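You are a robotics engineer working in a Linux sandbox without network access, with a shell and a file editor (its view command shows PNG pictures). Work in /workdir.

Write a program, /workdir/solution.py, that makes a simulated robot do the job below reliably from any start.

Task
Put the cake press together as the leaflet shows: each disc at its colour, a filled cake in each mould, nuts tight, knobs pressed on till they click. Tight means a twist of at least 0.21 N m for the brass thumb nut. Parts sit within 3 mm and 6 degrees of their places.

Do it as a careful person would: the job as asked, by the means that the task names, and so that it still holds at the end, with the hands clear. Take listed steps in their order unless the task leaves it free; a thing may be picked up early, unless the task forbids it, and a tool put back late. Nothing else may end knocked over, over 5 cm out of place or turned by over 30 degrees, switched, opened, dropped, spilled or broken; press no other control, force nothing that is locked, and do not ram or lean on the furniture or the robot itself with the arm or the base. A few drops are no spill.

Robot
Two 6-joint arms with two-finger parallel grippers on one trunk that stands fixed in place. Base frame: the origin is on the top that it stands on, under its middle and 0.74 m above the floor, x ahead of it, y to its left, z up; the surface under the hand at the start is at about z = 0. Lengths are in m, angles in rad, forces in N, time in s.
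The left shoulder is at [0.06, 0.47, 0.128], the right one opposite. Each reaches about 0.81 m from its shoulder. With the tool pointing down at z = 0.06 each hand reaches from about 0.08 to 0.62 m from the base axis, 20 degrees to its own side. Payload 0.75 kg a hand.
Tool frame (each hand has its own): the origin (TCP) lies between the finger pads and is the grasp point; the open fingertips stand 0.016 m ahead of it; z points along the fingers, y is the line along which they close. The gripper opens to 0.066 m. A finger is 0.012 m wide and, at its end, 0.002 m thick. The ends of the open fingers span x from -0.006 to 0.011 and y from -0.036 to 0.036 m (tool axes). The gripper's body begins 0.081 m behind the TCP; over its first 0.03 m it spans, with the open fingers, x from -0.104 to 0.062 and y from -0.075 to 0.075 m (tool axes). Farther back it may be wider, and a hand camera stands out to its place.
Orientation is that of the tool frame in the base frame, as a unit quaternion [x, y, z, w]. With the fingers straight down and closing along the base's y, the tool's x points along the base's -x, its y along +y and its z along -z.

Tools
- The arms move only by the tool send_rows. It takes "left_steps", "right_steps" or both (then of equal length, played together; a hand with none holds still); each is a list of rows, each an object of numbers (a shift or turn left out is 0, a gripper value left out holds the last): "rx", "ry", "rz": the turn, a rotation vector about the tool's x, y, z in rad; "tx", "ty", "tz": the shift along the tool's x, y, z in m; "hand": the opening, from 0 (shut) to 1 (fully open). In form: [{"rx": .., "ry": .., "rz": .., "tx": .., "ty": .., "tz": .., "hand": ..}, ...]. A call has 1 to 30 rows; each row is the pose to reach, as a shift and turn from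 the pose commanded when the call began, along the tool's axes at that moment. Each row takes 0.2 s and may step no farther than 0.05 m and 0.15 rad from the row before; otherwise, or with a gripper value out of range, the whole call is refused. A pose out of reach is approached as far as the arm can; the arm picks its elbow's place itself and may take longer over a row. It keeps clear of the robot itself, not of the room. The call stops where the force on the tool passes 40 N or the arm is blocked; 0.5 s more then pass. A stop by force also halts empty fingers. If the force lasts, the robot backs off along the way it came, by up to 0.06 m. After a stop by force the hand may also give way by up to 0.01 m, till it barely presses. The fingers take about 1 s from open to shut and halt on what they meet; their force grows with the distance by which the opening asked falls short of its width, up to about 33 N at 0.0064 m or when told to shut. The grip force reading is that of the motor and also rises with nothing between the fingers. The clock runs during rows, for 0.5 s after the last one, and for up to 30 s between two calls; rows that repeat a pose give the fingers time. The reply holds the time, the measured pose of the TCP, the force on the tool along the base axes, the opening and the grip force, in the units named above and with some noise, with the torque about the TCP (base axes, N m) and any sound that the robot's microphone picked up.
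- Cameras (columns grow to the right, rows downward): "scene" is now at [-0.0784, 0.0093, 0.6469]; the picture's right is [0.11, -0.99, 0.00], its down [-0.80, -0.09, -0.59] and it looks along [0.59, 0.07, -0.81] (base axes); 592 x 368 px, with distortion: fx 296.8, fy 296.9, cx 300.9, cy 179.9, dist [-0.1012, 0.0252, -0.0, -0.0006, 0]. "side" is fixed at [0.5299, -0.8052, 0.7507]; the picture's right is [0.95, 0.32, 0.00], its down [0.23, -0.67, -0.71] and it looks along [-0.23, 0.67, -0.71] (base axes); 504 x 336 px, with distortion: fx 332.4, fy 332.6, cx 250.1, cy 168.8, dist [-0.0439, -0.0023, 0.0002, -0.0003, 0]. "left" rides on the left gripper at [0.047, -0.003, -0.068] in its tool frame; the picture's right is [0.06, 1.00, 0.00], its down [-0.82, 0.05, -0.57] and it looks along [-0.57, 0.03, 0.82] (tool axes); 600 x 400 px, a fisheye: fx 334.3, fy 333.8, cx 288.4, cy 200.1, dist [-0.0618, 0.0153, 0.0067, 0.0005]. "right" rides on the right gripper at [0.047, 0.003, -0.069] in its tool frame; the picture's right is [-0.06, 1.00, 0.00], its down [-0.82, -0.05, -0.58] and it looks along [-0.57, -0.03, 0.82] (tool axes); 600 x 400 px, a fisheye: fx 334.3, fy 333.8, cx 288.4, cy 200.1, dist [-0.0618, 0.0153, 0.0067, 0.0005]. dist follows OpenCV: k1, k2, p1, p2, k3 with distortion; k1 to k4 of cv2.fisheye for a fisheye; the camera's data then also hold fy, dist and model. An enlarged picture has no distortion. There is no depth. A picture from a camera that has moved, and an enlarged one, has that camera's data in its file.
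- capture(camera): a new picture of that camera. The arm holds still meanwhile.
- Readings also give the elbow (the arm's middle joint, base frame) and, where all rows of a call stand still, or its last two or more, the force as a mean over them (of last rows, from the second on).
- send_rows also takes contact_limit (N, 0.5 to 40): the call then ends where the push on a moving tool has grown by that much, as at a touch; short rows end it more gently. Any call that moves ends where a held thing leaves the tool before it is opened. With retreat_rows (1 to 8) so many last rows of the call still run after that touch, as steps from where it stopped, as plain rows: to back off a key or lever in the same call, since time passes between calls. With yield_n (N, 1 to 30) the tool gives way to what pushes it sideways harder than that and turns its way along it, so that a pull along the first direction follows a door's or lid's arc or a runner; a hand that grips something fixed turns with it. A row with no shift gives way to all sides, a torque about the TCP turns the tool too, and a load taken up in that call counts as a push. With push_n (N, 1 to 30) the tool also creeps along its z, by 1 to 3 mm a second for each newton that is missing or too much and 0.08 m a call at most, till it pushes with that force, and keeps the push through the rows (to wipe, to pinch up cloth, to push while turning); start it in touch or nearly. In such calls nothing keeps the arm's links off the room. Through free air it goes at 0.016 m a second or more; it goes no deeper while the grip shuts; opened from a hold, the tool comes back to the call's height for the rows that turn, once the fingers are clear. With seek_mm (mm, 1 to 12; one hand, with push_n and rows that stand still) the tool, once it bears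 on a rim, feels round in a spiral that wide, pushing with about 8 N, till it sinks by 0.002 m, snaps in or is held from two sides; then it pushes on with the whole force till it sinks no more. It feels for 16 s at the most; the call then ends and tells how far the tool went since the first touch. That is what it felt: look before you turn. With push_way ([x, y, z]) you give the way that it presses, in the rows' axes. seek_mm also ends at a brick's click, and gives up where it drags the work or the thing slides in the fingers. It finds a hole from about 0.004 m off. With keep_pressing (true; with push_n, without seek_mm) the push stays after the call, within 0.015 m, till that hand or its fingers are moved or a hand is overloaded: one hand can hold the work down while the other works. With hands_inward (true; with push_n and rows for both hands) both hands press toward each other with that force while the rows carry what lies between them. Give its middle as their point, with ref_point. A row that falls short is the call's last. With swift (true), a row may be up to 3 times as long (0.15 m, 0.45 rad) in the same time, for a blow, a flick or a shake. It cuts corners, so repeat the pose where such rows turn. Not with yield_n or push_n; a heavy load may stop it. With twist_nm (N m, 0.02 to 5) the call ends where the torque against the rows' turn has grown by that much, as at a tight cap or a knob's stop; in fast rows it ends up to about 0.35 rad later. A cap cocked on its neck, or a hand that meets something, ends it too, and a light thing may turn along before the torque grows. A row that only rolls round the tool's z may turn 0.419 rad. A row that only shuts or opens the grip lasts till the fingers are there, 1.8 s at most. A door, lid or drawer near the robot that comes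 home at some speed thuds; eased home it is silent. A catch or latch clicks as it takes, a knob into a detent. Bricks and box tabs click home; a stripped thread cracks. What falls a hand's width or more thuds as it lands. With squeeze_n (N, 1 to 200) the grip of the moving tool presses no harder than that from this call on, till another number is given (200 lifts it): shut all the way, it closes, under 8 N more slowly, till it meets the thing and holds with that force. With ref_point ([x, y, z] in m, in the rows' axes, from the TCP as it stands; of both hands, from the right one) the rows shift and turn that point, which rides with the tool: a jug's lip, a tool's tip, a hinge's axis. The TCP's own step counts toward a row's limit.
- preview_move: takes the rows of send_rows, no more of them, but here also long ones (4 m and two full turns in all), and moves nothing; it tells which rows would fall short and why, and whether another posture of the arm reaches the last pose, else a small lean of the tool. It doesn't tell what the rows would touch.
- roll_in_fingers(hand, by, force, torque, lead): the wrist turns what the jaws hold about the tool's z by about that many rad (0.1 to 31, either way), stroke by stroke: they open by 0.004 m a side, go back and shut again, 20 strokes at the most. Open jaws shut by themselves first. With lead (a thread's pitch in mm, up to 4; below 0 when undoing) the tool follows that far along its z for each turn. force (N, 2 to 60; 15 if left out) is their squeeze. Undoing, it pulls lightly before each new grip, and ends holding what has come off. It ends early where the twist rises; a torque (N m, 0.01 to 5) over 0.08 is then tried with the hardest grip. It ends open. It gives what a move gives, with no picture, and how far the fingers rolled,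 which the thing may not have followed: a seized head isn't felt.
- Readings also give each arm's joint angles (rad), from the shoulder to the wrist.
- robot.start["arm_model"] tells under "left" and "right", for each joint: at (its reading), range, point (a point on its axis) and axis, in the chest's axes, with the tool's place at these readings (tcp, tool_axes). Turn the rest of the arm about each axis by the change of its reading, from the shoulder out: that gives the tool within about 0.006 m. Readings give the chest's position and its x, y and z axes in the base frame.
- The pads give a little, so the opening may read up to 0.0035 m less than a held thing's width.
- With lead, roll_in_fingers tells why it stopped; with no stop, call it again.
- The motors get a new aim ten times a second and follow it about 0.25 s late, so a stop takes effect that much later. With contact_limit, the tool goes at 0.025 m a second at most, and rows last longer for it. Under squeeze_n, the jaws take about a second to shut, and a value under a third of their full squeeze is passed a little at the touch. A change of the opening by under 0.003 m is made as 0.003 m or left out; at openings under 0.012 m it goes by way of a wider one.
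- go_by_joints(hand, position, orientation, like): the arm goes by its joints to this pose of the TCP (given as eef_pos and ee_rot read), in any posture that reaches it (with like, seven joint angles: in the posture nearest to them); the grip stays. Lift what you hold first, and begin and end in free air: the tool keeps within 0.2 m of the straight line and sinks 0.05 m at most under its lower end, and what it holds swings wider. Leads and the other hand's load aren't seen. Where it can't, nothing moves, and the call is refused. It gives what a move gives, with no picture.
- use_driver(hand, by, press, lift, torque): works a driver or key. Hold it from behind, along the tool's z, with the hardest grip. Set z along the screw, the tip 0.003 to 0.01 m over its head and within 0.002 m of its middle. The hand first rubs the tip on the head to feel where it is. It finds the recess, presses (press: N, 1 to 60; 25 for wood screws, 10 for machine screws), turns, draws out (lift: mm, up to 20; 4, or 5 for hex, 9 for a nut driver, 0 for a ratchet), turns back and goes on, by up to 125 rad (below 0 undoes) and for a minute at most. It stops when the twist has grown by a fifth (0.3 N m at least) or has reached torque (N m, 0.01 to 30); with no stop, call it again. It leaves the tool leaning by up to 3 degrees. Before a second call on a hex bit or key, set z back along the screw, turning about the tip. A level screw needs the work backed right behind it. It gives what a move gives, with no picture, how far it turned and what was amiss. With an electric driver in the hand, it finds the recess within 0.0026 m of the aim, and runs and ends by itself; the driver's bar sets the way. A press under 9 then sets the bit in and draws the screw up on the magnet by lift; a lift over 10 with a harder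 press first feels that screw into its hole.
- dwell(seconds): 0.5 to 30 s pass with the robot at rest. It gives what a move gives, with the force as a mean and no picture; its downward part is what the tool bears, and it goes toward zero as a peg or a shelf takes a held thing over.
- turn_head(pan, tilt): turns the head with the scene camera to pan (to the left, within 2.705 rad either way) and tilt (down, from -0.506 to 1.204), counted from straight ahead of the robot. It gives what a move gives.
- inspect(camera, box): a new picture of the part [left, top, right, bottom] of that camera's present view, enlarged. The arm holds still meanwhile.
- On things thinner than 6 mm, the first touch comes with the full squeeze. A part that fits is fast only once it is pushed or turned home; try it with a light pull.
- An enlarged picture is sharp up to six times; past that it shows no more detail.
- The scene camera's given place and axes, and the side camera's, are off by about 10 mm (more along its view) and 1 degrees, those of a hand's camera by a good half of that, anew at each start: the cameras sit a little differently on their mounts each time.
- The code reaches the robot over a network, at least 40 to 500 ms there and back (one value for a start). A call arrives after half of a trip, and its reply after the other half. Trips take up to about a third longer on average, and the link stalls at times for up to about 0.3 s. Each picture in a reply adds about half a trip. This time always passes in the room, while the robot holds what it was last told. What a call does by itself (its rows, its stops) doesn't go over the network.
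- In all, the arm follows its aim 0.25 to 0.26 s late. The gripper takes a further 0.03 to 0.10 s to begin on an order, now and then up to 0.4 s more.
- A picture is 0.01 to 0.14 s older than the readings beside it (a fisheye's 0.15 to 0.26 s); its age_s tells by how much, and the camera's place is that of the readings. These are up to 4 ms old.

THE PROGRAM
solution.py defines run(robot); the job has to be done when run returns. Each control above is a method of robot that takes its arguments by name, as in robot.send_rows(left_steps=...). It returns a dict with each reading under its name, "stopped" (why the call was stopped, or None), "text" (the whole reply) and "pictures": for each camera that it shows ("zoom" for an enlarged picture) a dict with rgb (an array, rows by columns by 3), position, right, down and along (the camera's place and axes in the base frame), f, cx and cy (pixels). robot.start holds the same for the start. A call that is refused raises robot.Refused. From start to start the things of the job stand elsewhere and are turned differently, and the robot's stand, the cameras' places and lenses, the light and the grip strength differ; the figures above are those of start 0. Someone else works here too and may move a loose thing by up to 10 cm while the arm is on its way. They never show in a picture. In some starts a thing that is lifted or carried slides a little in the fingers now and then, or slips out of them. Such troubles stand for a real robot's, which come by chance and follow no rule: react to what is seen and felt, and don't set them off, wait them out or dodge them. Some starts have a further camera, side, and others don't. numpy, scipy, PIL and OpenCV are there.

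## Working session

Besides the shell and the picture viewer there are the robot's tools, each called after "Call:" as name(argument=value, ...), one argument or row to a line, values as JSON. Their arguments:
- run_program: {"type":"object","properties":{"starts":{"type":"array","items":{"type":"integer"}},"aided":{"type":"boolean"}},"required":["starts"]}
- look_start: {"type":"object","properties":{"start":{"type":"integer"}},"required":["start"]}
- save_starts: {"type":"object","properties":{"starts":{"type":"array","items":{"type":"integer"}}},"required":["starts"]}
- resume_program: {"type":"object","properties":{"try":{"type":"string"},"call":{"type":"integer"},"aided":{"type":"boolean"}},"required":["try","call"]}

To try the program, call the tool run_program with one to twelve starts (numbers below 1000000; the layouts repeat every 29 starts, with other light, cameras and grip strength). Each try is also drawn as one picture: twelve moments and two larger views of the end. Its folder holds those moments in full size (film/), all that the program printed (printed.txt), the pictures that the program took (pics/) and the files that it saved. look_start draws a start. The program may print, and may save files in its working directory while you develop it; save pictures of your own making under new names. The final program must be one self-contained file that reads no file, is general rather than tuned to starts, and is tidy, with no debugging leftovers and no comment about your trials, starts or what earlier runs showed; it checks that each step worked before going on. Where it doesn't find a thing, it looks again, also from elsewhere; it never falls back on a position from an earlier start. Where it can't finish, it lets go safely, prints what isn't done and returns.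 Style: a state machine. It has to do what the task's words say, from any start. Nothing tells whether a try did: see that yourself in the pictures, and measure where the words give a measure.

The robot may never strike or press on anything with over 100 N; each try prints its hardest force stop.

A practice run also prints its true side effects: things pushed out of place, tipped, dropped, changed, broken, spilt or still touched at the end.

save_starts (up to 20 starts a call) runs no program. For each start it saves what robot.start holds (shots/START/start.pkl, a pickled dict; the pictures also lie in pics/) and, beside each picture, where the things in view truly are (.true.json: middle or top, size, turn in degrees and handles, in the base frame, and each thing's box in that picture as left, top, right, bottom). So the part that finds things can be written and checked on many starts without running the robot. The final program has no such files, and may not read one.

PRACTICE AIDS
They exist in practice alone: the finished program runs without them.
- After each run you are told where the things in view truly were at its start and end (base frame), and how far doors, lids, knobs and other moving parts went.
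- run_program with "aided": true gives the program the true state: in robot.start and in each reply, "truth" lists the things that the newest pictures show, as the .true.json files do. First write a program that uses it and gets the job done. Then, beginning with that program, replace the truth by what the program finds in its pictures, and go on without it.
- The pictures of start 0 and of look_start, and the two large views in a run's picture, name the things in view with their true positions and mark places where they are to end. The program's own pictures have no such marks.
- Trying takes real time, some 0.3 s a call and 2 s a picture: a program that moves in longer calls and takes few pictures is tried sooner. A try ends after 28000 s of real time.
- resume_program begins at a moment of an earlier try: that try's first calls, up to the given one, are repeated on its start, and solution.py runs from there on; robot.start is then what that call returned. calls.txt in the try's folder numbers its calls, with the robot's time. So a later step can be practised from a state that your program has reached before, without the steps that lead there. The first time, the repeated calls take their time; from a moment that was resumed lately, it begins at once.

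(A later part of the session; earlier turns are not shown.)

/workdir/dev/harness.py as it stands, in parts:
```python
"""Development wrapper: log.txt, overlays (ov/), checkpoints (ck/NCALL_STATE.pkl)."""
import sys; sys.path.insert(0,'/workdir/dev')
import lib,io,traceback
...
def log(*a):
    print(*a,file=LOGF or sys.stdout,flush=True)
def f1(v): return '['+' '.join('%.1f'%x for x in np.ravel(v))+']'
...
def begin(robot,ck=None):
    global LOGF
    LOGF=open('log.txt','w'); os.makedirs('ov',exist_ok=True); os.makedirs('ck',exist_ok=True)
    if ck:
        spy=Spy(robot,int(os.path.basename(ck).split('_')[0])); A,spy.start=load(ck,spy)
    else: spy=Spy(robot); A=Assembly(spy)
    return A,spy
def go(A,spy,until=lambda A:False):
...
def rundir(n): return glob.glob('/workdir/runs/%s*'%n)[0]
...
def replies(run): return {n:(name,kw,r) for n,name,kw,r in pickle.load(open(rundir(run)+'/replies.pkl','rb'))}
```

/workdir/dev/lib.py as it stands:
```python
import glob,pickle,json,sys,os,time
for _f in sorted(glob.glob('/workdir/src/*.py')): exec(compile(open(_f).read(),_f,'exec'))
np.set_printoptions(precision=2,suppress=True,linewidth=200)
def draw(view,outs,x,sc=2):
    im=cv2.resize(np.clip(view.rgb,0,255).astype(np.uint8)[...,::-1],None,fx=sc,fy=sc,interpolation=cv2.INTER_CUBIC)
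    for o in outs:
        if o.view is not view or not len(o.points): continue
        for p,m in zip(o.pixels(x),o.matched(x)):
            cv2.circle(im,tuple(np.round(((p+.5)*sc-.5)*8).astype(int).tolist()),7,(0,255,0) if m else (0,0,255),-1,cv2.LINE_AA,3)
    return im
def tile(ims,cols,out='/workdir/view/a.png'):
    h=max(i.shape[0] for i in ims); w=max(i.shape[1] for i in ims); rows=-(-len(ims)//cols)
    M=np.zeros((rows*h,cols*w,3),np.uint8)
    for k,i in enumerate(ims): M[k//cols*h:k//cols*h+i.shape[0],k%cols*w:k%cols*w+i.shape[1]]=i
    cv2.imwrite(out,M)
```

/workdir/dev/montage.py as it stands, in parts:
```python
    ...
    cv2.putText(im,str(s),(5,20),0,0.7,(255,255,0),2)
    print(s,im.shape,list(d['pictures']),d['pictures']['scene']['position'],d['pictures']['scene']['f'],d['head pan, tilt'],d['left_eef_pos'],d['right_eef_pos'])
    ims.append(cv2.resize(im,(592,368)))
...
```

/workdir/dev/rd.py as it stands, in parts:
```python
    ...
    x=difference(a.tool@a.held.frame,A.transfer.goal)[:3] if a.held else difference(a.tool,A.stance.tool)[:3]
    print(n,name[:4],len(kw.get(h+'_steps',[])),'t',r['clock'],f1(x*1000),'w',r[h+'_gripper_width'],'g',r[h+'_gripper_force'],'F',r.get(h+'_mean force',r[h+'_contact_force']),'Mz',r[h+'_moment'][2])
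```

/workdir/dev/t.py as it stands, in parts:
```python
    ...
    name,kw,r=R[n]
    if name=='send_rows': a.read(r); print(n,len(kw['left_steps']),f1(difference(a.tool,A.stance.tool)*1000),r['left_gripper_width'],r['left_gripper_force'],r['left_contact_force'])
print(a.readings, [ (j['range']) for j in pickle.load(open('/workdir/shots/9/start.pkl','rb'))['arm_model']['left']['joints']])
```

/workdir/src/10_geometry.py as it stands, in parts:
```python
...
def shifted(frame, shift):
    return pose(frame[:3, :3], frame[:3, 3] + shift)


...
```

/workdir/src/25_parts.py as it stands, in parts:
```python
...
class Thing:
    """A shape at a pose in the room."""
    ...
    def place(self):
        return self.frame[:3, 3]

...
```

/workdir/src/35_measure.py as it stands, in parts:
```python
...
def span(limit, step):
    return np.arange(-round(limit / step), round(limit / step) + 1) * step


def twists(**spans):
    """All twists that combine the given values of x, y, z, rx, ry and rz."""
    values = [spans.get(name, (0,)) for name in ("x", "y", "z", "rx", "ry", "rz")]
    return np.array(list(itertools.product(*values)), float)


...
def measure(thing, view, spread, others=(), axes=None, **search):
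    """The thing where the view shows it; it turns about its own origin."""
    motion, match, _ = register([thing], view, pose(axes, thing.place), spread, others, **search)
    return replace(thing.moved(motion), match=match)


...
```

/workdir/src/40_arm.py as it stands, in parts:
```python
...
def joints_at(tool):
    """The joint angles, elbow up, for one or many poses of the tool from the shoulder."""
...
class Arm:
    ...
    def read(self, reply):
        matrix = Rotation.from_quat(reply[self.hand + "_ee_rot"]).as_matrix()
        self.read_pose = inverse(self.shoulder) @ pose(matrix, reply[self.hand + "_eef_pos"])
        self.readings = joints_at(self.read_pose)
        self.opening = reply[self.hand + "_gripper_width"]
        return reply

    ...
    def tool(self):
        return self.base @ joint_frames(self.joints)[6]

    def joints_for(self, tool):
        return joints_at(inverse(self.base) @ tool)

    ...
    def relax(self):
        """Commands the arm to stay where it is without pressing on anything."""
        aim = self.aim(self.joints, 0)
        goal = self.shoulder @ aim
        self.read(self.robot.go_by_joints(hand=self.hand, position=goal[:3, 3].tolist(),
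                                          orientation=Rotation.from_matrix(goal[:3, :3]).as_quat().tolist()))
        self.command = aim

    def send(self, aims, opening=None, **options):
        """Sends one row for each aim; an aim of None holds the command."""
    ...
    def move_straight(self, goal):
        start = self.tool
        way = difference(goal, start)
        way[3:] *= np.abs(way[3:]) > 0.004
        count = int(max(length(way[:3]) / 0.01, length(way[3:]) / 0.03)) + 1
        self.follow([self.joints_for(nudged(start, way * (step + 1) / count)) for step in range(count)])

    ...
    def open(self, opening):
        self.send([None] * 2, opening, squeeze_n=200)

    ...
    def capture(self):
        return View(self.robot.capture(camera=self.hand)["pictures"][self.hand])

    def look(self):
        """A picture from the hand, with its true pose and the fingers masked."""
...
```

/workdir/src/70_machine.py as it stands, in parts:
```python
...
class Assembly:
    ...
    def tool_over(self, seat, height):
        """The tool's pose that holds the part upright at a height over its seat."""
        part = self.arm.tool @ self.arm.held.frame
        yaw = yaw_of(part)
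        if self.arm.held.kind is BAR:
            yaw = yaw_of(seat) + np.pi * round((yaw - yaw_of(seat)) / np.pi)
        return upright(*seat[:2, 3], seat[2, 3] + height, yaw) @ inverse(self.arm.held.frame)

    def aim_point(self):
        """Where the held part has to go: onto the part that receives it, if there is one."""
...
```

View /workdir/start0/pics/000_scene.png

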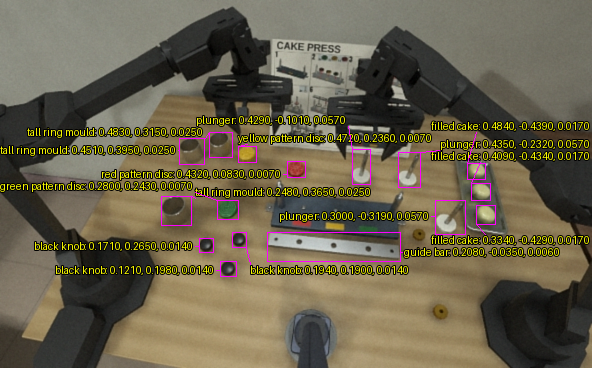

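```bash
cd /workdir && ls runs view && cat runs/016*/log.txt | cut -c1-170 | head -90; ls runs/016*
```

```text
runs:
003_start2
004_start2
005_start2
006_start2
006_start31
006_start60
007_start10
007_start2
007_start60
008_start13
008_start21
008_start24
008_start9
009_start9
010_start9
011_start9
012_start9
013_start9
014_start9
015_start9
016_start9

view:
a.png
b.png
m0.png
m1.png
m2.png
m3.png
grip 484 t897 [0.4 -0.2 1.0] roll -2.967 w 0.0291 g 29.5 Mz -0.03 Fz 0.0
    #485 send_rows: stopped in row 7 (left hand): the torque grew by the amount asked; the commanded pose is now the measured one
fast 485 t900 [-3.5 0.6 0.8] roll -0.724 w 0.0283 g 29.4 Mz -0.07 Fz 5.0
    #487 send_rows: stopped in row 3 (left hand): the torque grew by the amount asked; the commanded pose is now the measured one
slow 487 t902 [-3.3 0.8 0.9] roll -0.684 w 0.0283 g 29.1 Mz -0.13 Fz 0.7
    ov1 see nut m=0.62 [0.5 -0.1 -4.4 0.0 0.0 -0.0]
   seen [0.5 -0.1 -0.4] 0.62
grip 495 t911 [1.0 -0.1 0.1] roll -0.676 w 0.0285 g 28.8 Mz -0.01 Fz -0.7
creep 12 lag 10 496 t912 [1.0 -0.1 0.1] roll -0.674 w 0.0285 g 28.9 Mz 0.06 Fz -0.1
creep 24 lag 13 497 t913 [1.0 -0.0 0.1] roll -0.665 w 0.0283 g 28.8 Mz 0.15 Fz -0.6
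creep 36 lag 12 498 t914 [1.0 -0.1 0.1] roll -0.652 w 0.0283 g 28.7 Mz 0.17 Fz -5.9
creep 48 lag 13 499 t915 [1.1 -0.1 0.1] roll -0.641 w 0.0283 g 28.6 Mz 0.14 Fz -2.9
creep 60 lag 13 500 t916 [1.1 -0.1 0.1] roll -0.629 w 0.0283 g 29.2 Mz 0.18 Fz -0.4
creep 72 lag 21 501 t917 [1.1 -0.1 0.1] roll -0.625 w 0.0283 g 29.2 Mz 0.21 Fz -0.3
creep 84 lag 19 502 t918 [1.0 -0.1 0.1] roll -0.611 w 0.0283 g 28.6 Mz 0.19 Fz -0.9
creep 96 lag 20 503 t919 [1.0 -0.2 0.1] roll -0.600 w 0.0283 g 29.0 Mz 0.22 Fz 0.4
creep 108 lag 21 504 t920 [1.0 -0.1 0.1] roll -0.588 w 0.0283 g 28.9 Mz 0.22 Fz 0.7
creep 120 lag 17 505 t921 [0.9 -0.1 0.1] roll -0.573 w 0.0283 g 28.8 Mz 0.21 Fz -0.1
creep 132 lag 18 506 t922 [0.9 -0.2 0.1] roll -0.561 w 0.0283 g 28.9 Mz 0.21 Fz 0.6
creep 144 lag 19 507 t923 [0.9 -0.1 0.2] roll -0.550 w 0.0283 g 29.2 Mz 0.21 Fz 0.0
creep 156 lag 22 508 t924 [0.9 -0.1 0.2] roll -0.542 w 0.0283 g 28.7 Mz 0.27 Fz -0.4
creep 168 lag 21 509 t925 [0.9 -0.1 0.2] roll -0.529 w 0.0283 g 29.2 Mz 0.26 Fz 0.5
creep 180 lag 20 510 t926 [0.9 -0.2 0.2] roll -0.516 w 0.0283 g 28.9 Mz 0.25 Fz -0.2
creep 192 lag 24 511 t927 [0.9 -0.1 0.2] roll -0.508 w 0.0283 g 28.4 Mz 0.3 Fz 0.1
  RELEASE #512 t=932 cpu=0.0 
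    ov2 find_plate plate m=0.94 [0.4 -0.6 0.1 -0.0 -0.0 -0.5]
    ov3 verify nut m=0.63 [-0.9 0.3 -0.1 0.0 0.0 0.0]
  VERIFY #514 t=932 cpu=0.1 part-goal [0.0 0.2 -0.1] tilt 0.0
CHOOSE #515 t=932 cpu=0.0 knob 0 left final from [88.9 249.8 -0.0] lean 0 cost 0.0
    ov4 approach knob m=0.64 [-0.1 -0.4 -0.3 -0.0 0.0 0.0]
  APPROACH #515 t=940 cpu=0.1 
    ov5 find_held knob m=0.71 [-0.5 0.1 0.0 0.4 6.4 0.0]
  GRASP #519 t=950 cpu=0.1 w=30.6 part-goal [-208.5 152.4 -141.5]
  CARRY #525 t=956 cpu=0.1 w=30.6 part-goal [-0.2 0.1 28.3]
    ov6 find_plate plate m=0.96 [-0.3 -0.3 0.2 -0.0 0.0 0.0]
    ov7 find_held knob m=0.72 [0.0 -0.0 -0.0 0.3 0.0 -0.0]
    ov8 find_plate plate m=0.95 [0.0 -0.6 0.2 -0.1 0.0 -0.7]
    ov9 find_held knob m=0.70 [-0.2 -0.0 0.1 0.3 -2.6 0.0]
  LOWER #527 t=962 cpu=0.2 w=30.6 part-goal [0.9 0.0 16.7]
press 8 533 t963 [0.3 -0.7 8.1] roll 0.081 w 0.0306 g 29.4 Mz -0.01 Fz -2.6
    ov10 see knob m=0.69 [0.2 -0.6 4.2 -0.0 0.0 -0.0]
   seen [0.2 -0.6 8.2] 0.69
press 4 535 t965 [0.8 -0.0 4.8] roll 0.088 w 0.0306 g 28.7 Mz 0.01 Fz -5.1
    ov11 see knob m=0.71 [0.7 0.2 1.0 -0.0 0.0 -0.0]
   seen [0.7 0.2 5.0] 0.71
press 0 537 t967 [0.9 -0.2 -0.9] roll 0.085 w 0.0306 g 29.0 Mz 0.02 Fz 8.3
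    ov12 see knob m=0.69 [0.7 -0.0 -4.6 0.0 0.0 -0.0]
   seen [0.7 -0.0 -0.6] 0.69
press -4 539 t969 [0.1 0.5 -1.5] roll 0.082 w 0.0306 g 28.9 Mz 0.02 Fz 1.1
    ov13 see knob m=0.71 [-0.1 0.7 -5.2 -0.0 0.0 0.0]
   seen [-0.1 0.7 -1.2] 0.71
press -8 541 t970 [0.4 -0.0 -3.2] roll 0.082 w 0.0306 g 28.7 Mz -0.04 Fz 9.1
    ov14 see knob m=0.71 [0.1 0.4 -6.9 -0.0 0.0 0.0]
   seen [0.1 0.4 -2.9] 0.71
press -12 543 t972 [0.5 -0.2 -5.5] roll 0.083 w 0.0306 g 29.4 Mz -0.05 Fz 9.3
    ov15 see knob m=0.69 [0.1 0.3 -9.2 -0.0 -0.0 0.0]
   seen [0.1 0.3 -5.2] 0.69
    #545 send_rows: heard: snap
press -16 545 t974 [1.0 -0.5 -3.8] roll 0.081 w 0.0306 g 29.1 Mz -0.03 Fz 11.4
    ov16 see knob m=0.68 [0.7 -0.2 -7.3 0.0 0.0 -0.0]
   seen [0.7 -0.2 -3.3] 0.68
press -20 547 t976 [1.1 -0.8 -3.5] roll 0.082 w 0.0306 g 28.9 Mz -0.01 Fz 11.9
    ov17 see knob m=0.71 [0.7 -0.3 -6.9 0.0 0.0 -0.0]
   seen [0.7 -0.3 -2.9] 0.71
  RELEASE #548 t=980 cpu=0.0 
    ov18 find_plate plate m=0.95 [0.4 0.5 0.0 0.0 -0.0 -1.4]
    ov19 verify knob m=0.72 [-1.3 1.5 -1.6 -0.0 0.0 -0.0]
  VERIFY #550 t=980 cpu=0.1 part-goal [0.3 0.4 -1.6] tilt 0.0
calls.txt
ck
film
film.png
log.txt
ov
pics
printed.txt
replies.pkl
solution.py
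```

```bash
cd /workdir && cat > solution.py <<'EOF'
import sys; sys.path.insert(0,'/workdir/dev')
from harness import *
def run(robot):
    A,spy=begin(robot,rundir('015')+'/ck/0484_END.pkl'); spy.n=495; a=A.arm; seat=A.aim_point(); a.read(robot.start); a.command=None
    def truth(*names):
        out=[]
        for cam in ('scene',):
            r=spy.capture(camera=cam)
            T=r.get('truth') or []
            if isinstance(T,dict): T=[x for v in T.values() if isinstance(v,list) for x in v]
            out+=[str({k:v for k,v in t.items() if k not in('box','boxes')}) for t in T if any(n in str(t) for n in names)]
        log('      truth',' '.join(out))
    def rep(t):
        r=spy.last; h=A.arm.hand; a=A.arm; log(t,spy.n,'t%.0f'%spy.clock,f1(((a.tool@a.held.frame)[:3,3]-seat[:3,3])*1000),'roll %.3f'%a.readings[5],'w',a.opening,'g',r[h+'_gripper_force'],'Mz',r[h+'_moment'][2],'Fz',r[h+'_contact_force'][2])
    def see(K=NUT):
        v=A.arm.look(); p=Thing(K.shape,shifted(seat,.004*UP),K)
        s=measure(p,v,(.001,.001,.01,0,0,0),trials=twists(z=span(.012,.0005))); log('   seen',f1((s.place-seat[:3,3])*1000),'%.2f'%s.match); return s.place[2]-seat[2,3]
    a.held.frame[0,3]=.002
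    truth('nut','plunger','cake'); a.relax(); q=a.joints; r0=a.readings[5]; see()
    a.send([a.aim(q+[0,0,0,0,0,.02*k],0) for k in range(1,31)],twist_nm=.25); rep('twist'); truth('nut'); see()
    a.relax(); q=a.joints; r0=a.readings[5]
    for k in range(1,17):
        a.send([a.aim(q+[0,0,0,0,0,.04*k-.02],0)]+[a.aim(q+[0,0,0,0,0,.04*k],0)]*2); rep('creep %.0f lag %.0f'%(40*k,40*k-1000*(a.readings[5]-r0)))
        if k%2==0: truth('nut'); see()
    a.relax(); A.state=State.RELEASE
    go(A,spy,lambda A:A.state is State.CHOOSE); truth('nut')
    A.bench.seated[NUT,1]=[p for p in A.bench.loose if p.kind is NUT][0]
    for i in range(3):
        go(A,spy,lambda A:A.state is State.PRESS); seat=A.aim_point(); a=A.arm
        a.move_straight(A.tool_over(seat,.004)); top=A.tool_over(seat,0); q0=a.joints
        for h in np.arange(0,-.0351,-.002 if i!=1 else -.005):
            q=a.joints_for(shifted(top,h*UP)); a.send([a.aim(q,np.sign(q-q0)*[0,1,1,0,1,0])]*2); rep('press %.0f'%(h*1000)); c='snap' in spy.last['text']
            if c and i!=1: break
        a.relax(); rep('relax'); see(KNOB)
        if i==2: a.move_straight(A.tool_over(seat,.004)); rep('lift'); see(KNOB); a.move_straight(A.tool_over(seat,0)); rep('down')
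        A.state=State.RELEASE; go(A,spy,lambda A:A.state is State.CHOOSE); see(KNOB); spy.dwell(seconds=10); see(KNOB)
    A.use(None); truth('nut','plunger','cake','knob','disc')
EOF
```

```text
(no output)
```

Call:
resume_program(
  try="016_start9",
  call=495,
  aided=true,
)

```text
start 9: the program crashed; ended at 1070 s after 119 calls; force stops 0; side effects: press cake broken; picture: runs/017_start9/film.png
truly, at the start (base frame, m): red pattern disc middle [0.437, 0.253, 0.007], turned -20.0 degrees; tall ring mould middle [0.288, 0.403, 0.025], turned 11.0 degrees; filled cake middle [0.237, -0.349, 0.017], turned -99.0 degrees; plunger middle [0.151, 0.045, 0.057], turned -93.0 degrees; yellow pattern disc middle [0.52, 0.303, 0.007], turned -67.0 degrees; tall ring mould middle [0.406, 0.337, 0.025], turned -92.0 degrees; filled cake middle [0.311, -0.362, 0.017], turned -29.0 degrees; plunger middle [0.445, -0.226, 0.057], turned -93.0 degrees; green pattern disc middle [0.322, 0.254, 0.007], turned -40.0 degrees; tall ring mould middle [0.416, 0.455, 0.025], turned -64.0 degrees; filled cake middle [0.385, -0.374, 0.017], turned 41.0 degrees; plunger middle [0.498, -0.307, 0.057], turned -77.0 degrees; guide bar middle [0.425, 0.011, 0.006], turned -78.0 degrees; black knob middle [0.167, 0.211, 0.014], turned -102.0 degrees; black knob middle [0.089, 0.25, 0.014], turned 114.0 degrees; black knob middle [0.168, 0.36, 0.014], turned -98.0 degrees
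truly, at the end (base frame, m): tall ring mould middle [0.3, -0.067, 0.041], turned -39.0 degrees; plunger middle [0.3, 0.097, 0.11], turned -73.0 degrees; tall ring mould middle [0.3, 0.098, 0.041], turned -131.0 degrees; plunger middle [0.3, -0.067, 0.113], turned -65.0 degrees; tall ring mould middle [0.301, 0.014, 0.041], turned -125.0 degrees; plunger middle [0.301, 0.015, 0.111], turned -43.0 degrees; guide bar middle [0.299, 0.016, 0.108], turned 90.0 degrees; black knob middle [0.301, 0.014, 0.171], turned -91.0 degrees; black knob middle [0.3, 0.097, 0.168], turned 134.0 degrees; black knob middle [0.168, 0.36, 0.014], turned -98.0 degrees; brass thumb nut middle [0.3, 0.153, 0.123], turned -105.0 degrees; brass thumb nut middle [0.155, -0.195, 0.009], turned 71.0 degrees; narrow steel tray middle [0.311, -0.362, 0.006], turned -99.0 degrees; leaflet middle [0.614, 0.021, 0.133], turned -91.0 degrees
Setback in CHOOSE: no knob can be taken
Traceback (most recent call last):
  File "solution.py", line 29, in run
    go(A,spy,lambda A:A.state is State.PRESS); seat=A.aim_point(); a=A.arm
                                                    ~~~~~~~~~~~^^
  File "/workdir/src/70_machine.py", line 89, in aim_point
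    goal = self.transfer.goal.copy()
           ^^^^^^^^^^^^^^^^^^
AttributeError: 'list' object has no attribute 'goal'
```

```bash
cd /workdir && grep -v "^    ov" runs/017*/log.txt | cut -c1-330 | head -130
```

```text
      truth {'name': 'plunger', 'centre': [0.299, 0.098, 0.113], 'size': [0.051, 0.051, 0.114], 'yaw': -73.0, 'tilt': 0, 'foot_top_z': [0.056, 0.17]} {'name': 'plunger', 'centre': [0.3, -0.067, 0.113], 'size': [0.051, 0.051, 0.114], 'yaw': -65.0, 'tilt': 0, 'foot_top_z': [0.056, 0.17]} {'name': 'filled cake', 'centre': [0.3, 0.1
   seen [0.3 0.1 -0.3] 0.67
    #499 send_rows: stopped in row 14 (left hand): the torque grew by the amount asked; the commanded pose is now the measured one
twist 499 t920 [0.6 -0.2 0.1] roll -0.434 w 0.0283 g 29.1 Mz -0.04 Fz 0.5
      truth {'name': 'brass thumb nut', 'centre': [0.3, 0.153, 0.123], 'size': [0.03, 0.03, 0.018], 'yaw': -100.0, 'tilt': 0, 'foot_top_z': [0.114, 0.132]} {'name': 'brass thumb nut', 'centre': [0.155, -0.195, 0.009], 'size': [0.03, 0.03, 0.018], 'yaw': 71.0, 'tilt': 0, 'foot_top_z': [0.0, 0.018]}
   seen [0.1 0.1 -0.1] 0.66
creep 40 lag 30 503 t922 [0.7 -0.2 0.2] roll -0.424 w 0.0283 g 29.3 Mz 0.34 Fz 0.7
creep 80 lag 33 504 t923 [0.6 -0.0 0.3] roll -0.386 w 0.0283 g 29.0 Mz 0.38 Fz -0.3
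      truth {'name': 'brass thumb nut', 'centre': [0.3, 0.153, 0.123], 'size': [0.03, 0.03, 0.018], 'yaw': -102.0, 'tilt': 0, 'foot_top_z': [0.114, 0.132]} {'name': 'brass thumb nut', 'centre': [0.155, -0.195, 0.009], 'size': [0.03, 0.03, 0.018], 'yaw': 71.0, 'tilt': 0, 'foot_top_z': [0.0, 0.018]}
   seen [0.2 0.2 -0.1] 0.64
creep 120 lag 34 507 t925 [0.5 -0.0 0.3] roll -0.348 w 0.0283 g 28.8 Mz 0.48 Fz -0.5
creep 160 lag 40 508 t926 [0.6 0.0 0.3] roll -0.314 w 0.0285 g 29.6 Mz 0.49 Fz -0.1
      truth {'name': 'brass thumb nut', 'centre': [0.3, 0.153, 0.123], 'size': [0.03, 0.03, 0.018], 'yaw': -104.0, 'tilt': 0, 'foot_top_z': [0.114, 0.132]} {'name': 'brass thumb nut', 'centre': [0.155, -0.195, 0.009], 'size': [0.03, 0.03, 0.018], 'yaw': 71.0, 'tilt': 0, 'foot_top_z': [0.0, 0.018]}
   seen [0.1 0.3 0.0] 0.65
creep 200 lag 28 511 t928 [0.5 0.0 0.4] roll -0.262 w 0.0287 g 29.4 Mz 0.42 Fz 0.3
creep 240 lag 29 512 t929 [0.5 -0.1 0.4] roll -0.223 w 0.0289 g 29.1 Mz 0.38 Fz 0.6
      truth {'name': 'brass thumb nut', 'centre': [0.3, 0.153, 0.123], 'size': [0.03, 0.03, 0.018], 'yaw': -105.0, 'tilt': 0, 'foot_top_z': [0.114, 0.132]} {'name': 'brass thumb nut', 'centre': [0.155, -0.195, 0.009], 'size': [0.03, 0.03, 0.018], 'yaw': 71.0, 'tilt': 0, 'foot_top_z': [0.0, 0.018]}
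   seen [0.1 0.3 0.0] 0.63
creep 280 lag 26 515 t930 [0.5 -0.1 0.5] roll -0.180 w 0.0291 g 28.9 Mz 0.35 Fz -0.3
creep 320 lag 24 516 t932 [0.5 -0.1 0.5] roll -0.137 w 0.0291 g 29.4 Mz 0.35 Fz -0.2
      truth {'name': 'brass thumb nut', 'centre': [0.3, 0.153, 0.123], 'size': [0.03, 0.03, 0.018], 'yaw': -105.0, 'tilt': 0, 'foot_top_z': [0.114, 0.132]} {'name': 'brass thumb nut', 'centre': [0.155, -0.195, 0.009], 'size': [0.03, 0.03, 0.018], 'yaw': 71.0, 'tilt': 0, 'foot_top_z': [0.0, 0.018]}
   seen [0.1 0.3 0.2] 0.64
creep 360 lag 21 519 t933 [0.4 -0.1 0.5] roll -0.095 w 0.0291 g 28.7 Mz 0.26 Fz 0.9
creep 400 lag 14 520 t934 [0.5 -0.6 0.5] roll -0.048 w 0.0291 g 28.6 Mz 0.23 Fz 0.2
      truth {'name': 'brass thumb nut', 'centre': [0.3, 0.153, 0.123], 'size': [0.03, 0.03, 0.018], 'yaw': -105.0, 'tilt': 0, 'foot_top_z': [0.114, 0.132]} {'name': 'brass thumb nut', 'centre': [0.155, -0.195, 0.009], 'size': [0.03, 0.03, 0.018], 'yaw': 71.0, 'tilt': 0, 'foot_top_z': [0.0, 0.018]}
   seen [0.1 -0.2 0.1] 0.64
creep 440 lag 17 523 t936 [0.5 -0.6 0.5] roll -0.011 w 0.0291 g 29.2 Mz 0.18 Fz 0.2
creep 480 lag 13 524 t937 [0.5 -0.7 0.6] roll 0.033 w 0.0289 g 28.8 Mz 0.14 Fz -0.8
      truth {'name': 'brass thumb nut', 'centre': [0.3, 0.153, 0.123], 'size': [0.03, 0.03, 0.018], 'yaw': -105.0, 'tilt': 0, 'foot_top_z': [0.114, 0.132]} {'name': 'brass thumb nut', 'centre': [0.155, -0.195, 0.009], 'size': [0.03, 0.03, 0.018], 'yaw': 71.0, 'tilt': 0, 'foot_top_z': [0.0, 0.018]}
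   seen [0.2 -0.2 0.2] 0.60
creep 520 lag 10 527 t938 [0.5 -0.7 0.6] roll 0.076 w 0.0287 g 28.9 Mz 0.12 Fz 0.3
creep 560 lag 9 528 t940 [0.5 -0.7 0.6] roll 0.117 w 0.0285 g 29.1 Mz 0.11 Fz 0.5
      truth {'name': 'brass thumb nut', 'centre': [0.3, 0.153, 0.123], 'size': [0.03, 0.03, 0.018], 'yaw': -105.0, 'tilt': 0, 'foot_top_z': [0.114, 0.132]} {'name': 'brass thumb nut', 'centre': [0.155, -0.195, 0.009], 'size': [0.03, 0.03, 0.018], 'yaw': 71.0, 'tilt': 0, 'foot_top_z': [0.0, 0.018]}
   seen [0.1 -0.1 0.3] 0.64
creep 600 lag 15 531 t941 [0.3 -0.6 0.7] roll 0.151 w 0.0283 g 28.6 Mz 0.19 Fz 0.5
creep 640 lag 26 532 t942 [0.4 -0.6 0.7] roll 0.180 w 0.0283 g 28.8 Mz 0.33 Fz 0.1
      truth {'name': 'brass thumb nut', 'centre': [0.3, 0.153, 0.123], 'size': [0.03, 0.03, 0.018], 'yaw': -105.0, 'tilt': 0, 'foot_top_z': [0.114, 0.132]} {'name': 'brass thumb nut', 'centre': [0.155, -0.195, 0.009], 'size': [0.03, 0.03, 0.018], 'yaw': 71.0, 'tilt': 0, 'foot_top_z': [0.0, 0.018]}
   seen [0.2 -0.1 0.3] 0.62
  RELEASE #535 t=948 cpu=0.0 
  VERIFY #537 t=948 cpu=0.1 part-goal [0.3 -0.1 -0.6] tilt 0.0
      truth {'name': 'brass thumb nut', 'centre': [0.3, 0.153, 0.123], 'size': [0.03, 0.03, 0.018], 'yaw': -106.0, 'tilt': 0, 'foot_top_z': [0.114, 0.132]} {'name': 'brass thumb nut', 'centre': [0.155, -0.195, 0.009], 'size': [0.03, 0.03, 0.018], 'yaw': 71.0, 'tilt': 0, 'foot_top_z': [0.0, 0.018]}
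CHOOSE #539 t=948 cpu=0.0 knob 0 left final from [88.9 249.8 -0.0] lean 0 cost 0.0
  APPROACH #539 t=955 cpu=0.1 
  GRASP #543 t=968 cpu=0.1 w=30.6 part-goal [-209.6 153.1 -142.5]
  CARRY #551 t=975 cpu=0.1 w=30.6 part-goal [-0.4 -0.3 27.5]
  LOWER #553 t=982 cpu=0.2 w=30.6 part-goal [0.3 -0.4 16.6]
press 0 562 t986 [-0.4 0.3 1.3] roll 0.083 w 0.0306 g 29.0 Mz -0.01 Fz 6.2
press -2 563 t987 [-0.8 0.2 -0.1] roll 0.081 w 0.0306 g 28.3 Mz 0.02 Fz 7.8
press -4 564 t988 [-0.2 -0.3 -1.4] roll 0.082 w 0.0306 g 29.2 Mz 0.02 Fz 7.4
press -6 565 t989 [0.3 -0.6 -2.9] roll 0.080 w 0.0306 g 29.3 Mz 0.04 Fz 11.9
press -8 566 t990 [0.4 -1.0 -4.4] roll 0.079 w 0.0306 g 29.3 Mz -0.03 Fz 15.1
press -10 567 t991 [0.4 -0.9 -6.1] roll 0.082 w 0.0306 g 29.6 Mz 0.02 Fz 17.4
press -12 568 t992 [0.8 -1.0 -6.4] roll 0.079 w 0.0306 g 29.7 Mz 0.0 Fz 18.8
    #569 send_rows: heard: snap
press -14 569 t993 [0.7 -1.0 -5.0] roll 0.079 w 0.0306 g 29.2 Mz 0.01 Fz 21.2
relax 570 t994 [0.9 -0.7 -3.9] roll 0.080 w 0.0306 g 29.8 Mz -0.02 Fz 4.9
   seen [0.9 -0.7 -3.7] 0.67
  RELEASE #571 t=998 cpu=0.0 
  VERIFY #573 t=998 cpu=0.1 part-goal [0.4 0.2 -2.3] tilt 0.0
   seen [-0.1 0.4 -2.5] 0.68
   seen [-0.4 0.2 -3.2] 0.73
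CHOOSE #577 t=1009 cpu=0.0 knob 1 left final from [166.3 210.6 -0.0] lean 0 cost 0.0
  APPROACH #577 t=1016 cpu=0.1 
  GRASP #581 t=1028 cpu=0.1 w=31.0 part-goal [-133.7 195.1 -141.9]
  CARRY #588 t=1035 cpu=0.1 w=31.0 part-goal [-0.7 0.2 24.2]
  LOWER #590 t=1043 cpu=0.2 w=31.0 part-goal [0.5 -2.0 15.2]
press 0 599 t1046 [0.3 1.3 1.6] roll -0.009 w 0.031 g 29.3 Mz -0.02 Fz 8.1
press -5 600 t1048 [0.1 1.3 0.4] roll -0.011 w 0.031 g 28.7 Mz 0.0 Fz 8.1
press -10 601 t1048 [0.5 0.9 -1.2] roll -0.010 w 0.031 g 28.8 Mz 0.0 Fz 11.4
press -15 602 t1050 [0.5 1.0 -2.1] roll -0.011 w 0.031 g 29.1 Mz -0.03 Fz 11.8
press -20 603 t1051 [1.0 0.6 -3.0] roll -0.010 w 0.031 g 29.1 Mz -0.03 Fz 14.8
press -25 604 t1052 [0.8 0.5 -3.6] roll -0.012 w 0.031 g 29.1 Mz -0.04 Fz 16.7
press -30 605 t1053 [0.9 0.5 -5.0] roll -0.012 w 0.031 g 29.0 Mz -0.02 Fz 18.3
press -35 606 t1054 [1.2 0.4 -5.8] roll -0.012 w 0.031 g 29.2 Mz 0.01 Fz 19.7
relax 607 t1054 [1.3 0.5 -4.8] roll -0.011 w 0.031 g 28.4 Mz -0.02 Fz 1.3
   seen [0.9 1.3 -4.5] 0.66
  RELEASE #608 t=1058 cpu=0.0 
  VERIFY #610 t=1058 cpu=0.1 part-goal [1.3 -0.5 -0.3] tilt 0.0
   seen [1.1 1.5 -0.4] 0.75
   seen [0.8 1.4 -1.5] 0.77
!! Setback in CHOOSE: no knob can be taken
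CHOOSE #614 t=1069 cpu=0.0 
  RECOVER #614 t=1069 cpu=0.0 
```

```bash
cd /workdir && head -1 runs/017*/log.txt | cut -c270-900
cat > solution.py <<'EOF'
import sys; sys.path.insert(0,'/workdir/dev')
from harness import *
def run(robot):
    A,spy=begin(robot,glob.glob(rundir('017')+'/ck/0561_END*')[0]); a=A.arm; seat=A.aim_point(); a.read(robot.start)
    def truth():
        out={}
        for cam in ('scene','left'):
            for t in spy.capture(camera=cam).get('truth') or []:
                if abs(t['centre'][1]-seat[1,3])<.01 and abs(t['centre'][0]-seat[0,3])<.01: out[t['name'].split()[-1]]=(t['centre'][2],t['foot_top_z'],t['tilt'],{k:v for k,v in t.items() if k not in('name','centre','foot_top_z','tilt','yaw','size','box','boxes')} or '')
        log('      ',' '.join('%s %s'%(k,' '.join(map(str,v))) for k,v in sorted(out.items()) if k in('cake','plunger','knob')))
    def rep(t):
        r=spy.last; h=a.hand; log(t,spy.n,'t%.0f'%spy.clock,f1(((a.tool@a.held.frame)[:3,3]-seat[:3,3])*1000),'F',r.get(h+'_mean force',r[h+'_contact_force']),'lag',f1((joints_at(a.command)-a.readings)*1000)); truth()
    def see(K=KNOB):
        v=A.arm.look(); p=Thing(K.shape,shifted(seat,.004*UP),K)
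        s=measure(p,v,(.001,.001,.01,0,0,0),trials=twists(z=span(.012,.0005))); log('   seen',f1((s.place-seat[:3,3])*1000),'%.2f'%s.match); truth()
    rep('start')
    a.move_straight(A.tool_over(seat,.006)); top=A.tool_over(seat,0); q0=a.joints; rep('6')
    for h in np.arange(0.004,-.0351,-.002):
        q=a.joints_for(shifted(top,h*UP)); a.send([a.aim(q,np.sign(q-q0)*[0,1,1,0,1,0])]*3); c='snap' in spy.last['text']; rep('press %.0f'%(h*1000))
        if c: break
    a.relax(); rep('relax'); a.open(.05); a.held=None
    for k in range(4): see(); spy.dwell(seconds=3*k+1)
    see()
EOF
```

```text
': [0.056, 0.17]} {'name': 'filled cake', 'centre': [0.3, 0.1, 0.043], 'size': [0.048, 0.048, 0.026], 'yaw': 88.0, 'tilt': 0, 'foot_top_z': [0.03, 0.056]} {'name': 'plunger', 'centre': [0.3, 0.015, 0.113], 'size': [0.051, 0.051, 0.114], 'yaw': -40.0, 'tilt': 1, 'foot_top_z': [0.055, 0.171]} {'name': 'brass thumb nut', 'centre': [0.3, 0.153, 0.123], 'size': [0.03, 0.03, 0.018], 'yaw': -90.0, 'tilt': 0, 'foot_top_z': [0.114, 0.132]} {'name': 'brass thumb nut', 'centre': [0.155, -0.195, 0.009], 'size': [0.03, 0.03, 0.018], 'yaw': 71.0, 'tilt': 0, 'foot_top_z': [0.0, 0.018]}
```

Call:
resume_program(
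  try="017_start9",
  call=561,
  aided=true,
)

```text
start 9: the program crashed; ended at 985 s after 0 calls; force stops 0; side effects: press knob is still touched; picture: runs/018_start9/film.png
truly, at the start (base frame, m): red pattern disc middle [0.437, 0.253, 0.007], turned -20.0 degrees; tall ring mould middle [0.288, 0.403, 0.025], turned 11.0 degrees; filled cake middle [0.237, -0.349, 0.017], turned -99.0 degrees; plunger middle [0.151, 0.045, 0.057], turned -93.0 degrees; yellow pattern disc middle [0.52, 0.303, 0.007], turned -67.0 degrees; tall ring mould middle [0.406, 0.337, 0.025], turned -92.0 degrees; filled cake middle [0.311, -0.362, 0.017], turned -29.0 degrees; plunger middle [0.445, -0.226, 0.057], turned -93.0 degrees; green pattern disc middle [0.322, 0.254, 0.007], turned -40.0 degrees; tall ring mould middle [0.416, 0.455, 0.025], turned -64.0 degrees; filled cake middle [0.385, -0.374, 0.017], turned 41.0 degrees; plunger middle [0.498, -0.307, 0.057], turned -77.0 degrees; guide bar middle [0.425, 0.011, 0.006], turned -78.0 degrees; black knob middle [0.167, 0.211, 0.014], turned -102.0 degrees; black knob middle [0.089, 0.25, 0.014], turned 114.0 degrees; black knob middle [0.168, 0.36, 0.014], turned -98.0 degrees
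truly, at the end (base frame, m): tall ring mould middle [0.3, -0.067, 0.041], turned -39.0 degrees; plunger middle [0.3, 0.097, 0.113], turned -73.0 degrees; tall ring mould middle [0.3, 0.098, 0.041], turned -131.0 degrees; plunger middle [0.3, -0.067, 0.113], turned -65.0 degrees; tall ring mould middle [0.3, 0.013, 0.041], turned -124.0 degrees; plunger middle [0.3, 0.015, 0.113], turned -40.0 degrees; guide bar middle [0.299, 0.016, 0.108], turned 90.0 degrees; black knob middle [0.167, 0.211, 0.014], turned -102.0 degrees; black knob middle [0.3, 0.097, 0.174], turned 134.0 degrees; black knob middle [0.168, 0.36, 0.014], turned -98.0 degrees; brass thumb nut middle [0.3, 0.153, 0.123], turned -106.0 degrees; brass thumb nut middle [0.155, -0.195, 0.009], turned 71.0 degrees; narrow steel tray middle [0.311, -0.362, 0.006], turned -99.0 degrees; leaflet middle [0.614, 0.021, 0.133], turned -91.0 degrees
Traceback (most recent call last):
  File "solution.py", line 4, in run
    A,spy=begin(robot,glob.glob(rundir('017')+'/ck/0561_END*')[0]); a=A.arm; seat=A.aim_point(); a.read(robot.start)
                      ~~~~~~~~~~~~~~~~~~~~~~~~~~~~~~~~~~~~~~~~^^^
IndexError: list index out of range
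```

```bash
cd /workdir && grep -v "^    ov" runs/018*/log.txt | cut -c1-230 | head -130
```

```text
grep: runs/018*/log.txt: No such file or directory
```

```bash
cd /workdir; ls runs/017*/ck; sed -n '553,566p' runs/017*/calls.txt | cut -c1-120
```

```text
0535_RELEASE.pkl
0537_VERIFY.pkl
0538_END.pkl
0539_APPROACH.pkl
0539_CHOOSE.pkl
0543_GRASP.pkl
0551_CARRY.pkl
0553_LOWER.pkl
0560_END.pkl
0571_RELEASE.pkl
0573_VERIFY.pkl
0574_END.pkl
0577_APPROACH.pkl
0577_CHOOSE.pkl
0581_GRASP.pkl
0588_CARRY.pkl
0590_LOWER.pkl
0597_END.pkl
0608_RELEASE.pkl
0610_VERIFY.pkl
0611_END.pkl
0614_CHOOSE.pkl
0614_END.pkl
0614_RECOVER.pkl
553 975.0 s send_rows
554 975.1 s capture
555 977.1 s send_rows
556 978.5 s send_rows
557 979.9 s send_rows
558 981.3 s send_rows
559 982.5 s send_rows
560 982.6 s capture
561 984.6 s send_rows
562 985.6 s send_rows
563 986.6 s send_rows
564 987.6 s send_rows
565 988.6 s send_rows
566 989.6 s send_rows
```

```bash
cd /workdir && sed -i "s#0561_END\*')\[0\]); a=A.arm;#0560_END*')[0]); spy.n=561; a=A.arm; a.command=None;#; s#^    rep('start')#    a.relax()#" solution.py && head -4 solution.py | tail -1
```

```text
    A,spy=begin(robot,glob.glob(rundir('017')+'/ck/0560_END*')[0]); spy.n=561; a=A.arm; a.command=None; seat=A.aim_point(); a.read(robot.start)
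```

Call:
resume_program(
  try="017_start9",
  call=561,
  aided=true,
)

```text
start 9: the program ran to its end; ended at 1032 s after 57 calls; force stops 0; side effects: none; picture: runs/019_start9/film.png
truly, at the start (base frame, m): red pattern disc middle [0.437, 0.253, 0.007], turned -20.0 degrees; tall ring mould middle [0.288, 0.403, 0.025], turned 11.0 degrees; filled cake middle [0.237, -0.349, 0.017], turned -99.0 degrees; plunger middle [0.151, 0.045, 0.057], turned -93.0 degrees; yellow pattern disc middle [0.52, 0.303, 0.007], turned -67.0 degrees; tall ring mould middle [0.406, 0.337, 0.025], turned -92.0 degrees; filled cake middle [0.311, -0.362, 0.017], turned -29.0 degrees; plunger middle [0.445, -0.226, 0.057], turned -93.0 degrees; green pattern disc middle [0.322, 0.254, 0.007], turned -40.0 degrees; tall ring mould middle [0.416, 0.455, 0.025], turned -64.0 degrees; filled cake middle [0.385, -0.374, 0.017], turned 41.0 degrees; plunger middle [0.498, -0.307, 0.057], turned -77.0 degrees; guide bar middle [0.425, 0.011, 0.006], turned -78.0 degrees; black knob middle [0.167, 0.211, 0.014], turned -102.0 degrees; black knob middle [0.089, 0.25, 0.014], turned 114.0 degrees; black knob middle [0.168, 0.36, 0.014], turned -98.0 degrees
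truly, at the end (base frame, m): tall ring mould middle [0.3, -0.067, 0.041], turned -39.0 degrees; plunger middle [0.3, 0.097, 0.111], turned -73.0 degrees; tall ring mould middle [0.3, 0.098, 0.041], turned -131.0 degrees; plunger middle [0.3, -0.067, 0.113], turned -65.0 degrees; tall ring mould middle [0.3, 0.013, 0.041], turned -124.0 degrees; plunger middle [0.3, 0.015, 0.113], turned -40.0 degrees; guide bar middle [0.299, 0.016, 0.108], turned 90.0 degrees; black knob middle [0.167, 0.211, 0.014], turned -102.0 degrees; black knob middle [0.3, 0.097, 0.169], turned 134.0 degrees; black knob middle [0.168, 0.36, 0.014], turned -98.0 degrees; brass thumb nut middle [0.3, 0.153, 0.123], turned -106.0 degrees; brass thumb nut middle [0.155, -0.195, 0.009], turned 71.0 degrees; narrow steel tray middle [0.311, -0.362, 0.006], turned -99.0 degrees; leaflet middle [0.614, 0.021, 0.133], turned -91.0 degrees
```

```bash
cd /workdir && grep -v "^    ov" runs/019*/log.txt | cut -c1-230 | head -130
```

```text
6 563 t987 [-0.1 0.6 5.4] F [2.2, -2.0, 0.0] lag [0.1 -22.7 -7.7 -0.9 -1.5 0.1]
       knob 0.176 [0.163, 0.19] 0  plunger 0.113 [0.056, 0.17] 0 
press 4 566 t988 [0.5 -0.5 4.8] F [8.74, -13.68, 3.48] lag [0.6 -42.0 3.4 -2.0 -2.7 0.7]
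       knob 0.176 [0.162, 0.189] 1  plunger 0.113 [0.056, 0.17] 1 
press 2 569 t990 [-0.1 -0.0 3.0] F [9.95, -15.29, 4.64] lag [1.1 -39.3 -0.1 -2.0 -2.1 1.2]
       knob 0.174 [0.16, 0.188] 1  plunger 0.113 [0.056, 0.17] 1 
press 0 572 t991 [-0.7 0.6 0.8] F [1.49, -2.54, 6.88] lag [1.1 -1.7 2.3 -1.1 -8.6 2.2]
       knob 0.172 [0.158, 0.185] 0  plunger 0.112 [0.055, 0.169] 0 
press -2 575 t993 [-0.0 -0.1 -0.2] F [1.26, -2.05, 8.15] lag [0.3 -2.6 6.9 -0.2 -9.7 1.3]
       knob 0.171 [0.157, 0.184] 0  plunger 0.111 [0.054, 0.168] 0 
press -4 578 t994 [0.1 -0.1 -2.9] F [4.29, -6.32, 12.39] lag [0.5 -1.5 3.1 -1.1 -5.1 1.6]
       knob 0.168 [0.154, 0.182] 0  plunger 0.108 [0.051, 0.165] 0 
press -6 581 t996 [0.3 -0.5 -3.1] F [2.25, -3.05, 12.29] lag [1.0 -1.5 9.0 -2.0 -9.3 2.1]
       knob 0.168 [0.154, 0.181] 1  plunger 0.108 [0.051, 0.165] 0 
press -8 584 t997 [0.4 -0.5 -4.4] F [4.29, -6.47, 15.9] lag [1.4 0.0 9.1 -2.9 -9.1 2.6]
       knob 0.166 [0.153, 0.18] 1  plunger 0.107 [0.05, 0.164] 0 
press -10 587 t999 [0.9 -0.9 -5.3] F [3.83, -6.15, 17.34] lag [0.4 0.4 12.2 -2.0 -9.9 3.3]
       knob 0.166 [0.152, 0.179] 1  plunger 0.106 [0.049, 0.163] 1 
press -12 590 t1000 [0.9 -1.0 -5.7] F [2.93, -5.81, 17.64] lag [0.5 0.6 17.3 -2.0 -15.2 3.4]
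       knob 0.165 [0.151, 0.179] 1  plunger 0.106 [0.048, 0.163] 1 
    #593 send_rows: heard: snap
press -14 593 t1002 [0.8 -1.1 -3.8] F [3.72, -6.44, 22.13] lag [-0.1 9.4 17.3 -0.1 -14.1 2.7]
       knob 0.168 [0.154, 0.181] 1  plunger 0.109 [0.052, 0.167] 1 
relax 596 t1003 [0.7 -1.0 -3.1] F [4.0, -4.2, 6.1] lag [0.3 -20.2 -6.8 -0.9 -0.3 0.4]
       knob 0.168 [0.154, 0.182] 1  plunger 0.11 [0.052, 0.167] 1 
   seen [-0.0 0.6 -1.7] 0.78
       knob 0.169 [0.156, 0.183] 0  plunger 0.111 [0.053, 0.168] 0 
   seen [0.0 0.6 -1.9] 0.78
       knob 0.169 [0.156, 0.183] 0  plunger 0.111 [0.053, 0.168] 0 
   seen [-0.0 0.7 -2.0] 0.79
       knob 0.169 [0.156, 0.183] 0  plunger 0.111 [0.053, 0.168] 0 
   seen [0.0 0.8 -2.1] 0.79
       knob 0.169 [0.156, 0.183] 0  plunger 0.111 [0.053, 0.168] 0 
   seen [0.1 0.8 -2.0] 0.77
       knob 0.169 [0.156, 0.183] 0  plunger 0.111 [0.053, 0.168] 0 
```

```bash
cd /workdir
python3 - <<'EOF'
import sys; sys.path.insert(0,'/workdir/dev')
from harness import *
R=replies('017')
for n in list(range(598,608)):
    name,kw,r=R[n]
    rows=kw.get('left_steps')
    print(n,name,f1(np.array([rows[-1][k] for k in ROW_KEYS])*1000) if rows else '',r['left_eef_pos'],r.get('left_mean force',r['left_contact_force']),r['left_moment'],r['left_joint angles'])
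print(R[606][2]['text'])
EOF
```

```text
598 send_rows [-0.5 -0.0 11.8 -1.7 1.6 0.0] [0.3024, 0.0143, 0.1895] [-1.7, 2.8, -2.8] [-0.2, -0.19, 0.0] [1.084, 0.621, 0.0, 0.775, -0.003, 1.758, 0.01]
599 send_rows [1.8 0.0 -5.2 0.0 -19.3 -0.0] [0.3026, 0.015, 0.1859] [12.9, -23.8, 8.1] [0.31, 0.26, -0.02] [1.082, 0.614, 0.0, 0.799, -0.003, 1.738, 0.01]
600 send_rows [-0.0 -0.0 5.0 -0.0 0.0 0.0] [0.3022, 0.0151, 0.1846] [11.2, -21.3, 8.1] [0.33, 0.23, 0.0] [1.084, 0.606, 0.0, 0.819, -0.005, 1.723, 0.01]
601 send_rows [-0.0 -0.0 5.0 -0.0 0.0 0.0] [0.3025, 0.0149, 0.183] [12.6, -20.3, 11.4] [0.36, 0.28, 0.0] [1.084, 0.597, 0.0, 0.841, -0.005, 1.702, 0.01]
602 send_rows [-0.0 -0.0 5.0 -0.0 0.0 0.0] [0.3024, 0.0151, 0.1821] [11.1, -19.4, 11.8] [0.42, 0.28, -0.03] [1.084, 0.588, 0.0, 0.859, -0.005, 1.686, 0.01]
603 send_rows [-0.0 -0.0 5.0 -0.0 0.0 0.0] [0.3028, 0.0149, 0.1812] [9.7, -16.8, 14.8] [0.4, 0.3, -0.03] [1.082, 0.579, 0.0, 0.874, -0.005, 1.67, 0.01]
604 send_rows [-0.0 -0.0 5.0 -0.0 0.0 0.0] [0.3025, 0.0151, 0.1806] [8.9, -15.3, 16.7] [0.42, 0.26, -0.04] [1.082, 0.567, 0.0, 0.901, -0.005, 1.646, 0.01]
605 send_rows [-0.0 -0.0 5.0 -0.0 0.0 0.0] [0.3025, 0.0153, 0.1792] [7.6, -15.4, 18.3] [0.46, 0.16, -0.02] [1.082, 0.557, 0.0, 0.922, -0.005, 1.627, 0.01]
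606 send_rows [-0.0 -0.0 5.0 -0.0 0.0 0.0] [0.3027, 0.0153, 0.1784] [7.0, -13.2, 19.7] [0.46, 0.16, 0.01] [1.082, 0.548, 0.0, 0.939, -0.005, 1.609, 0.01]
607 go_by_joints  [0.3028, 0.0155, 0.1794] [-0.2, 1.0, 1.3] [-0.21, 0.02, -0.02] [1.082, 0.546, 0.0, 0.939, -0.005, 1.607, 0.009]
clock: 1053.6
left_eef_pos: [0.3027, 0.0153, 0.1784]
left_ee_rot: [0.51, 0.86, -0.009, 0.021]
left_contact_force: [7.0, -13.2, 19.7]
left_moment: [0.46, 0.16, 0.01]
left_gripper_width: 0.031
left_gripper_force: 29.2
left_joint angles: [1.082, 0.548, 0.0, 0.939, -0.005, 1.609, 0.01]
left_elbow: [0.1571, 0.287, 0.353]
right_eef_pos: [0.2792, -0.5071, 0.2915]
right_ee_rot: [0.029, 0.999, -0.034, 0.015]
right_contact_force: [0.1, 0.5, 0.1]
right_moment: [0.0, -0.02, 0.01]
right_gripper_width: 0.0238
right_gripper_force: 0.1
right_joint angles: [-0.11, -0.452, 0.0, 1.798, -0.065, 1.761, -0.066]
right_elbow: [-0.017, -0.461, 0.424]
left joints allow a turn about the tool's z of: [2.967, -2.967]
chest position: [0.0001, 0.0002, 0.128]
chest axes: [[1.0, 0.0, 0.0001], [0.0, 1.0, 0.0], [-0.0001, 0.0, 1.0]]
head pan, tilt: [0.0, 1.089]
```

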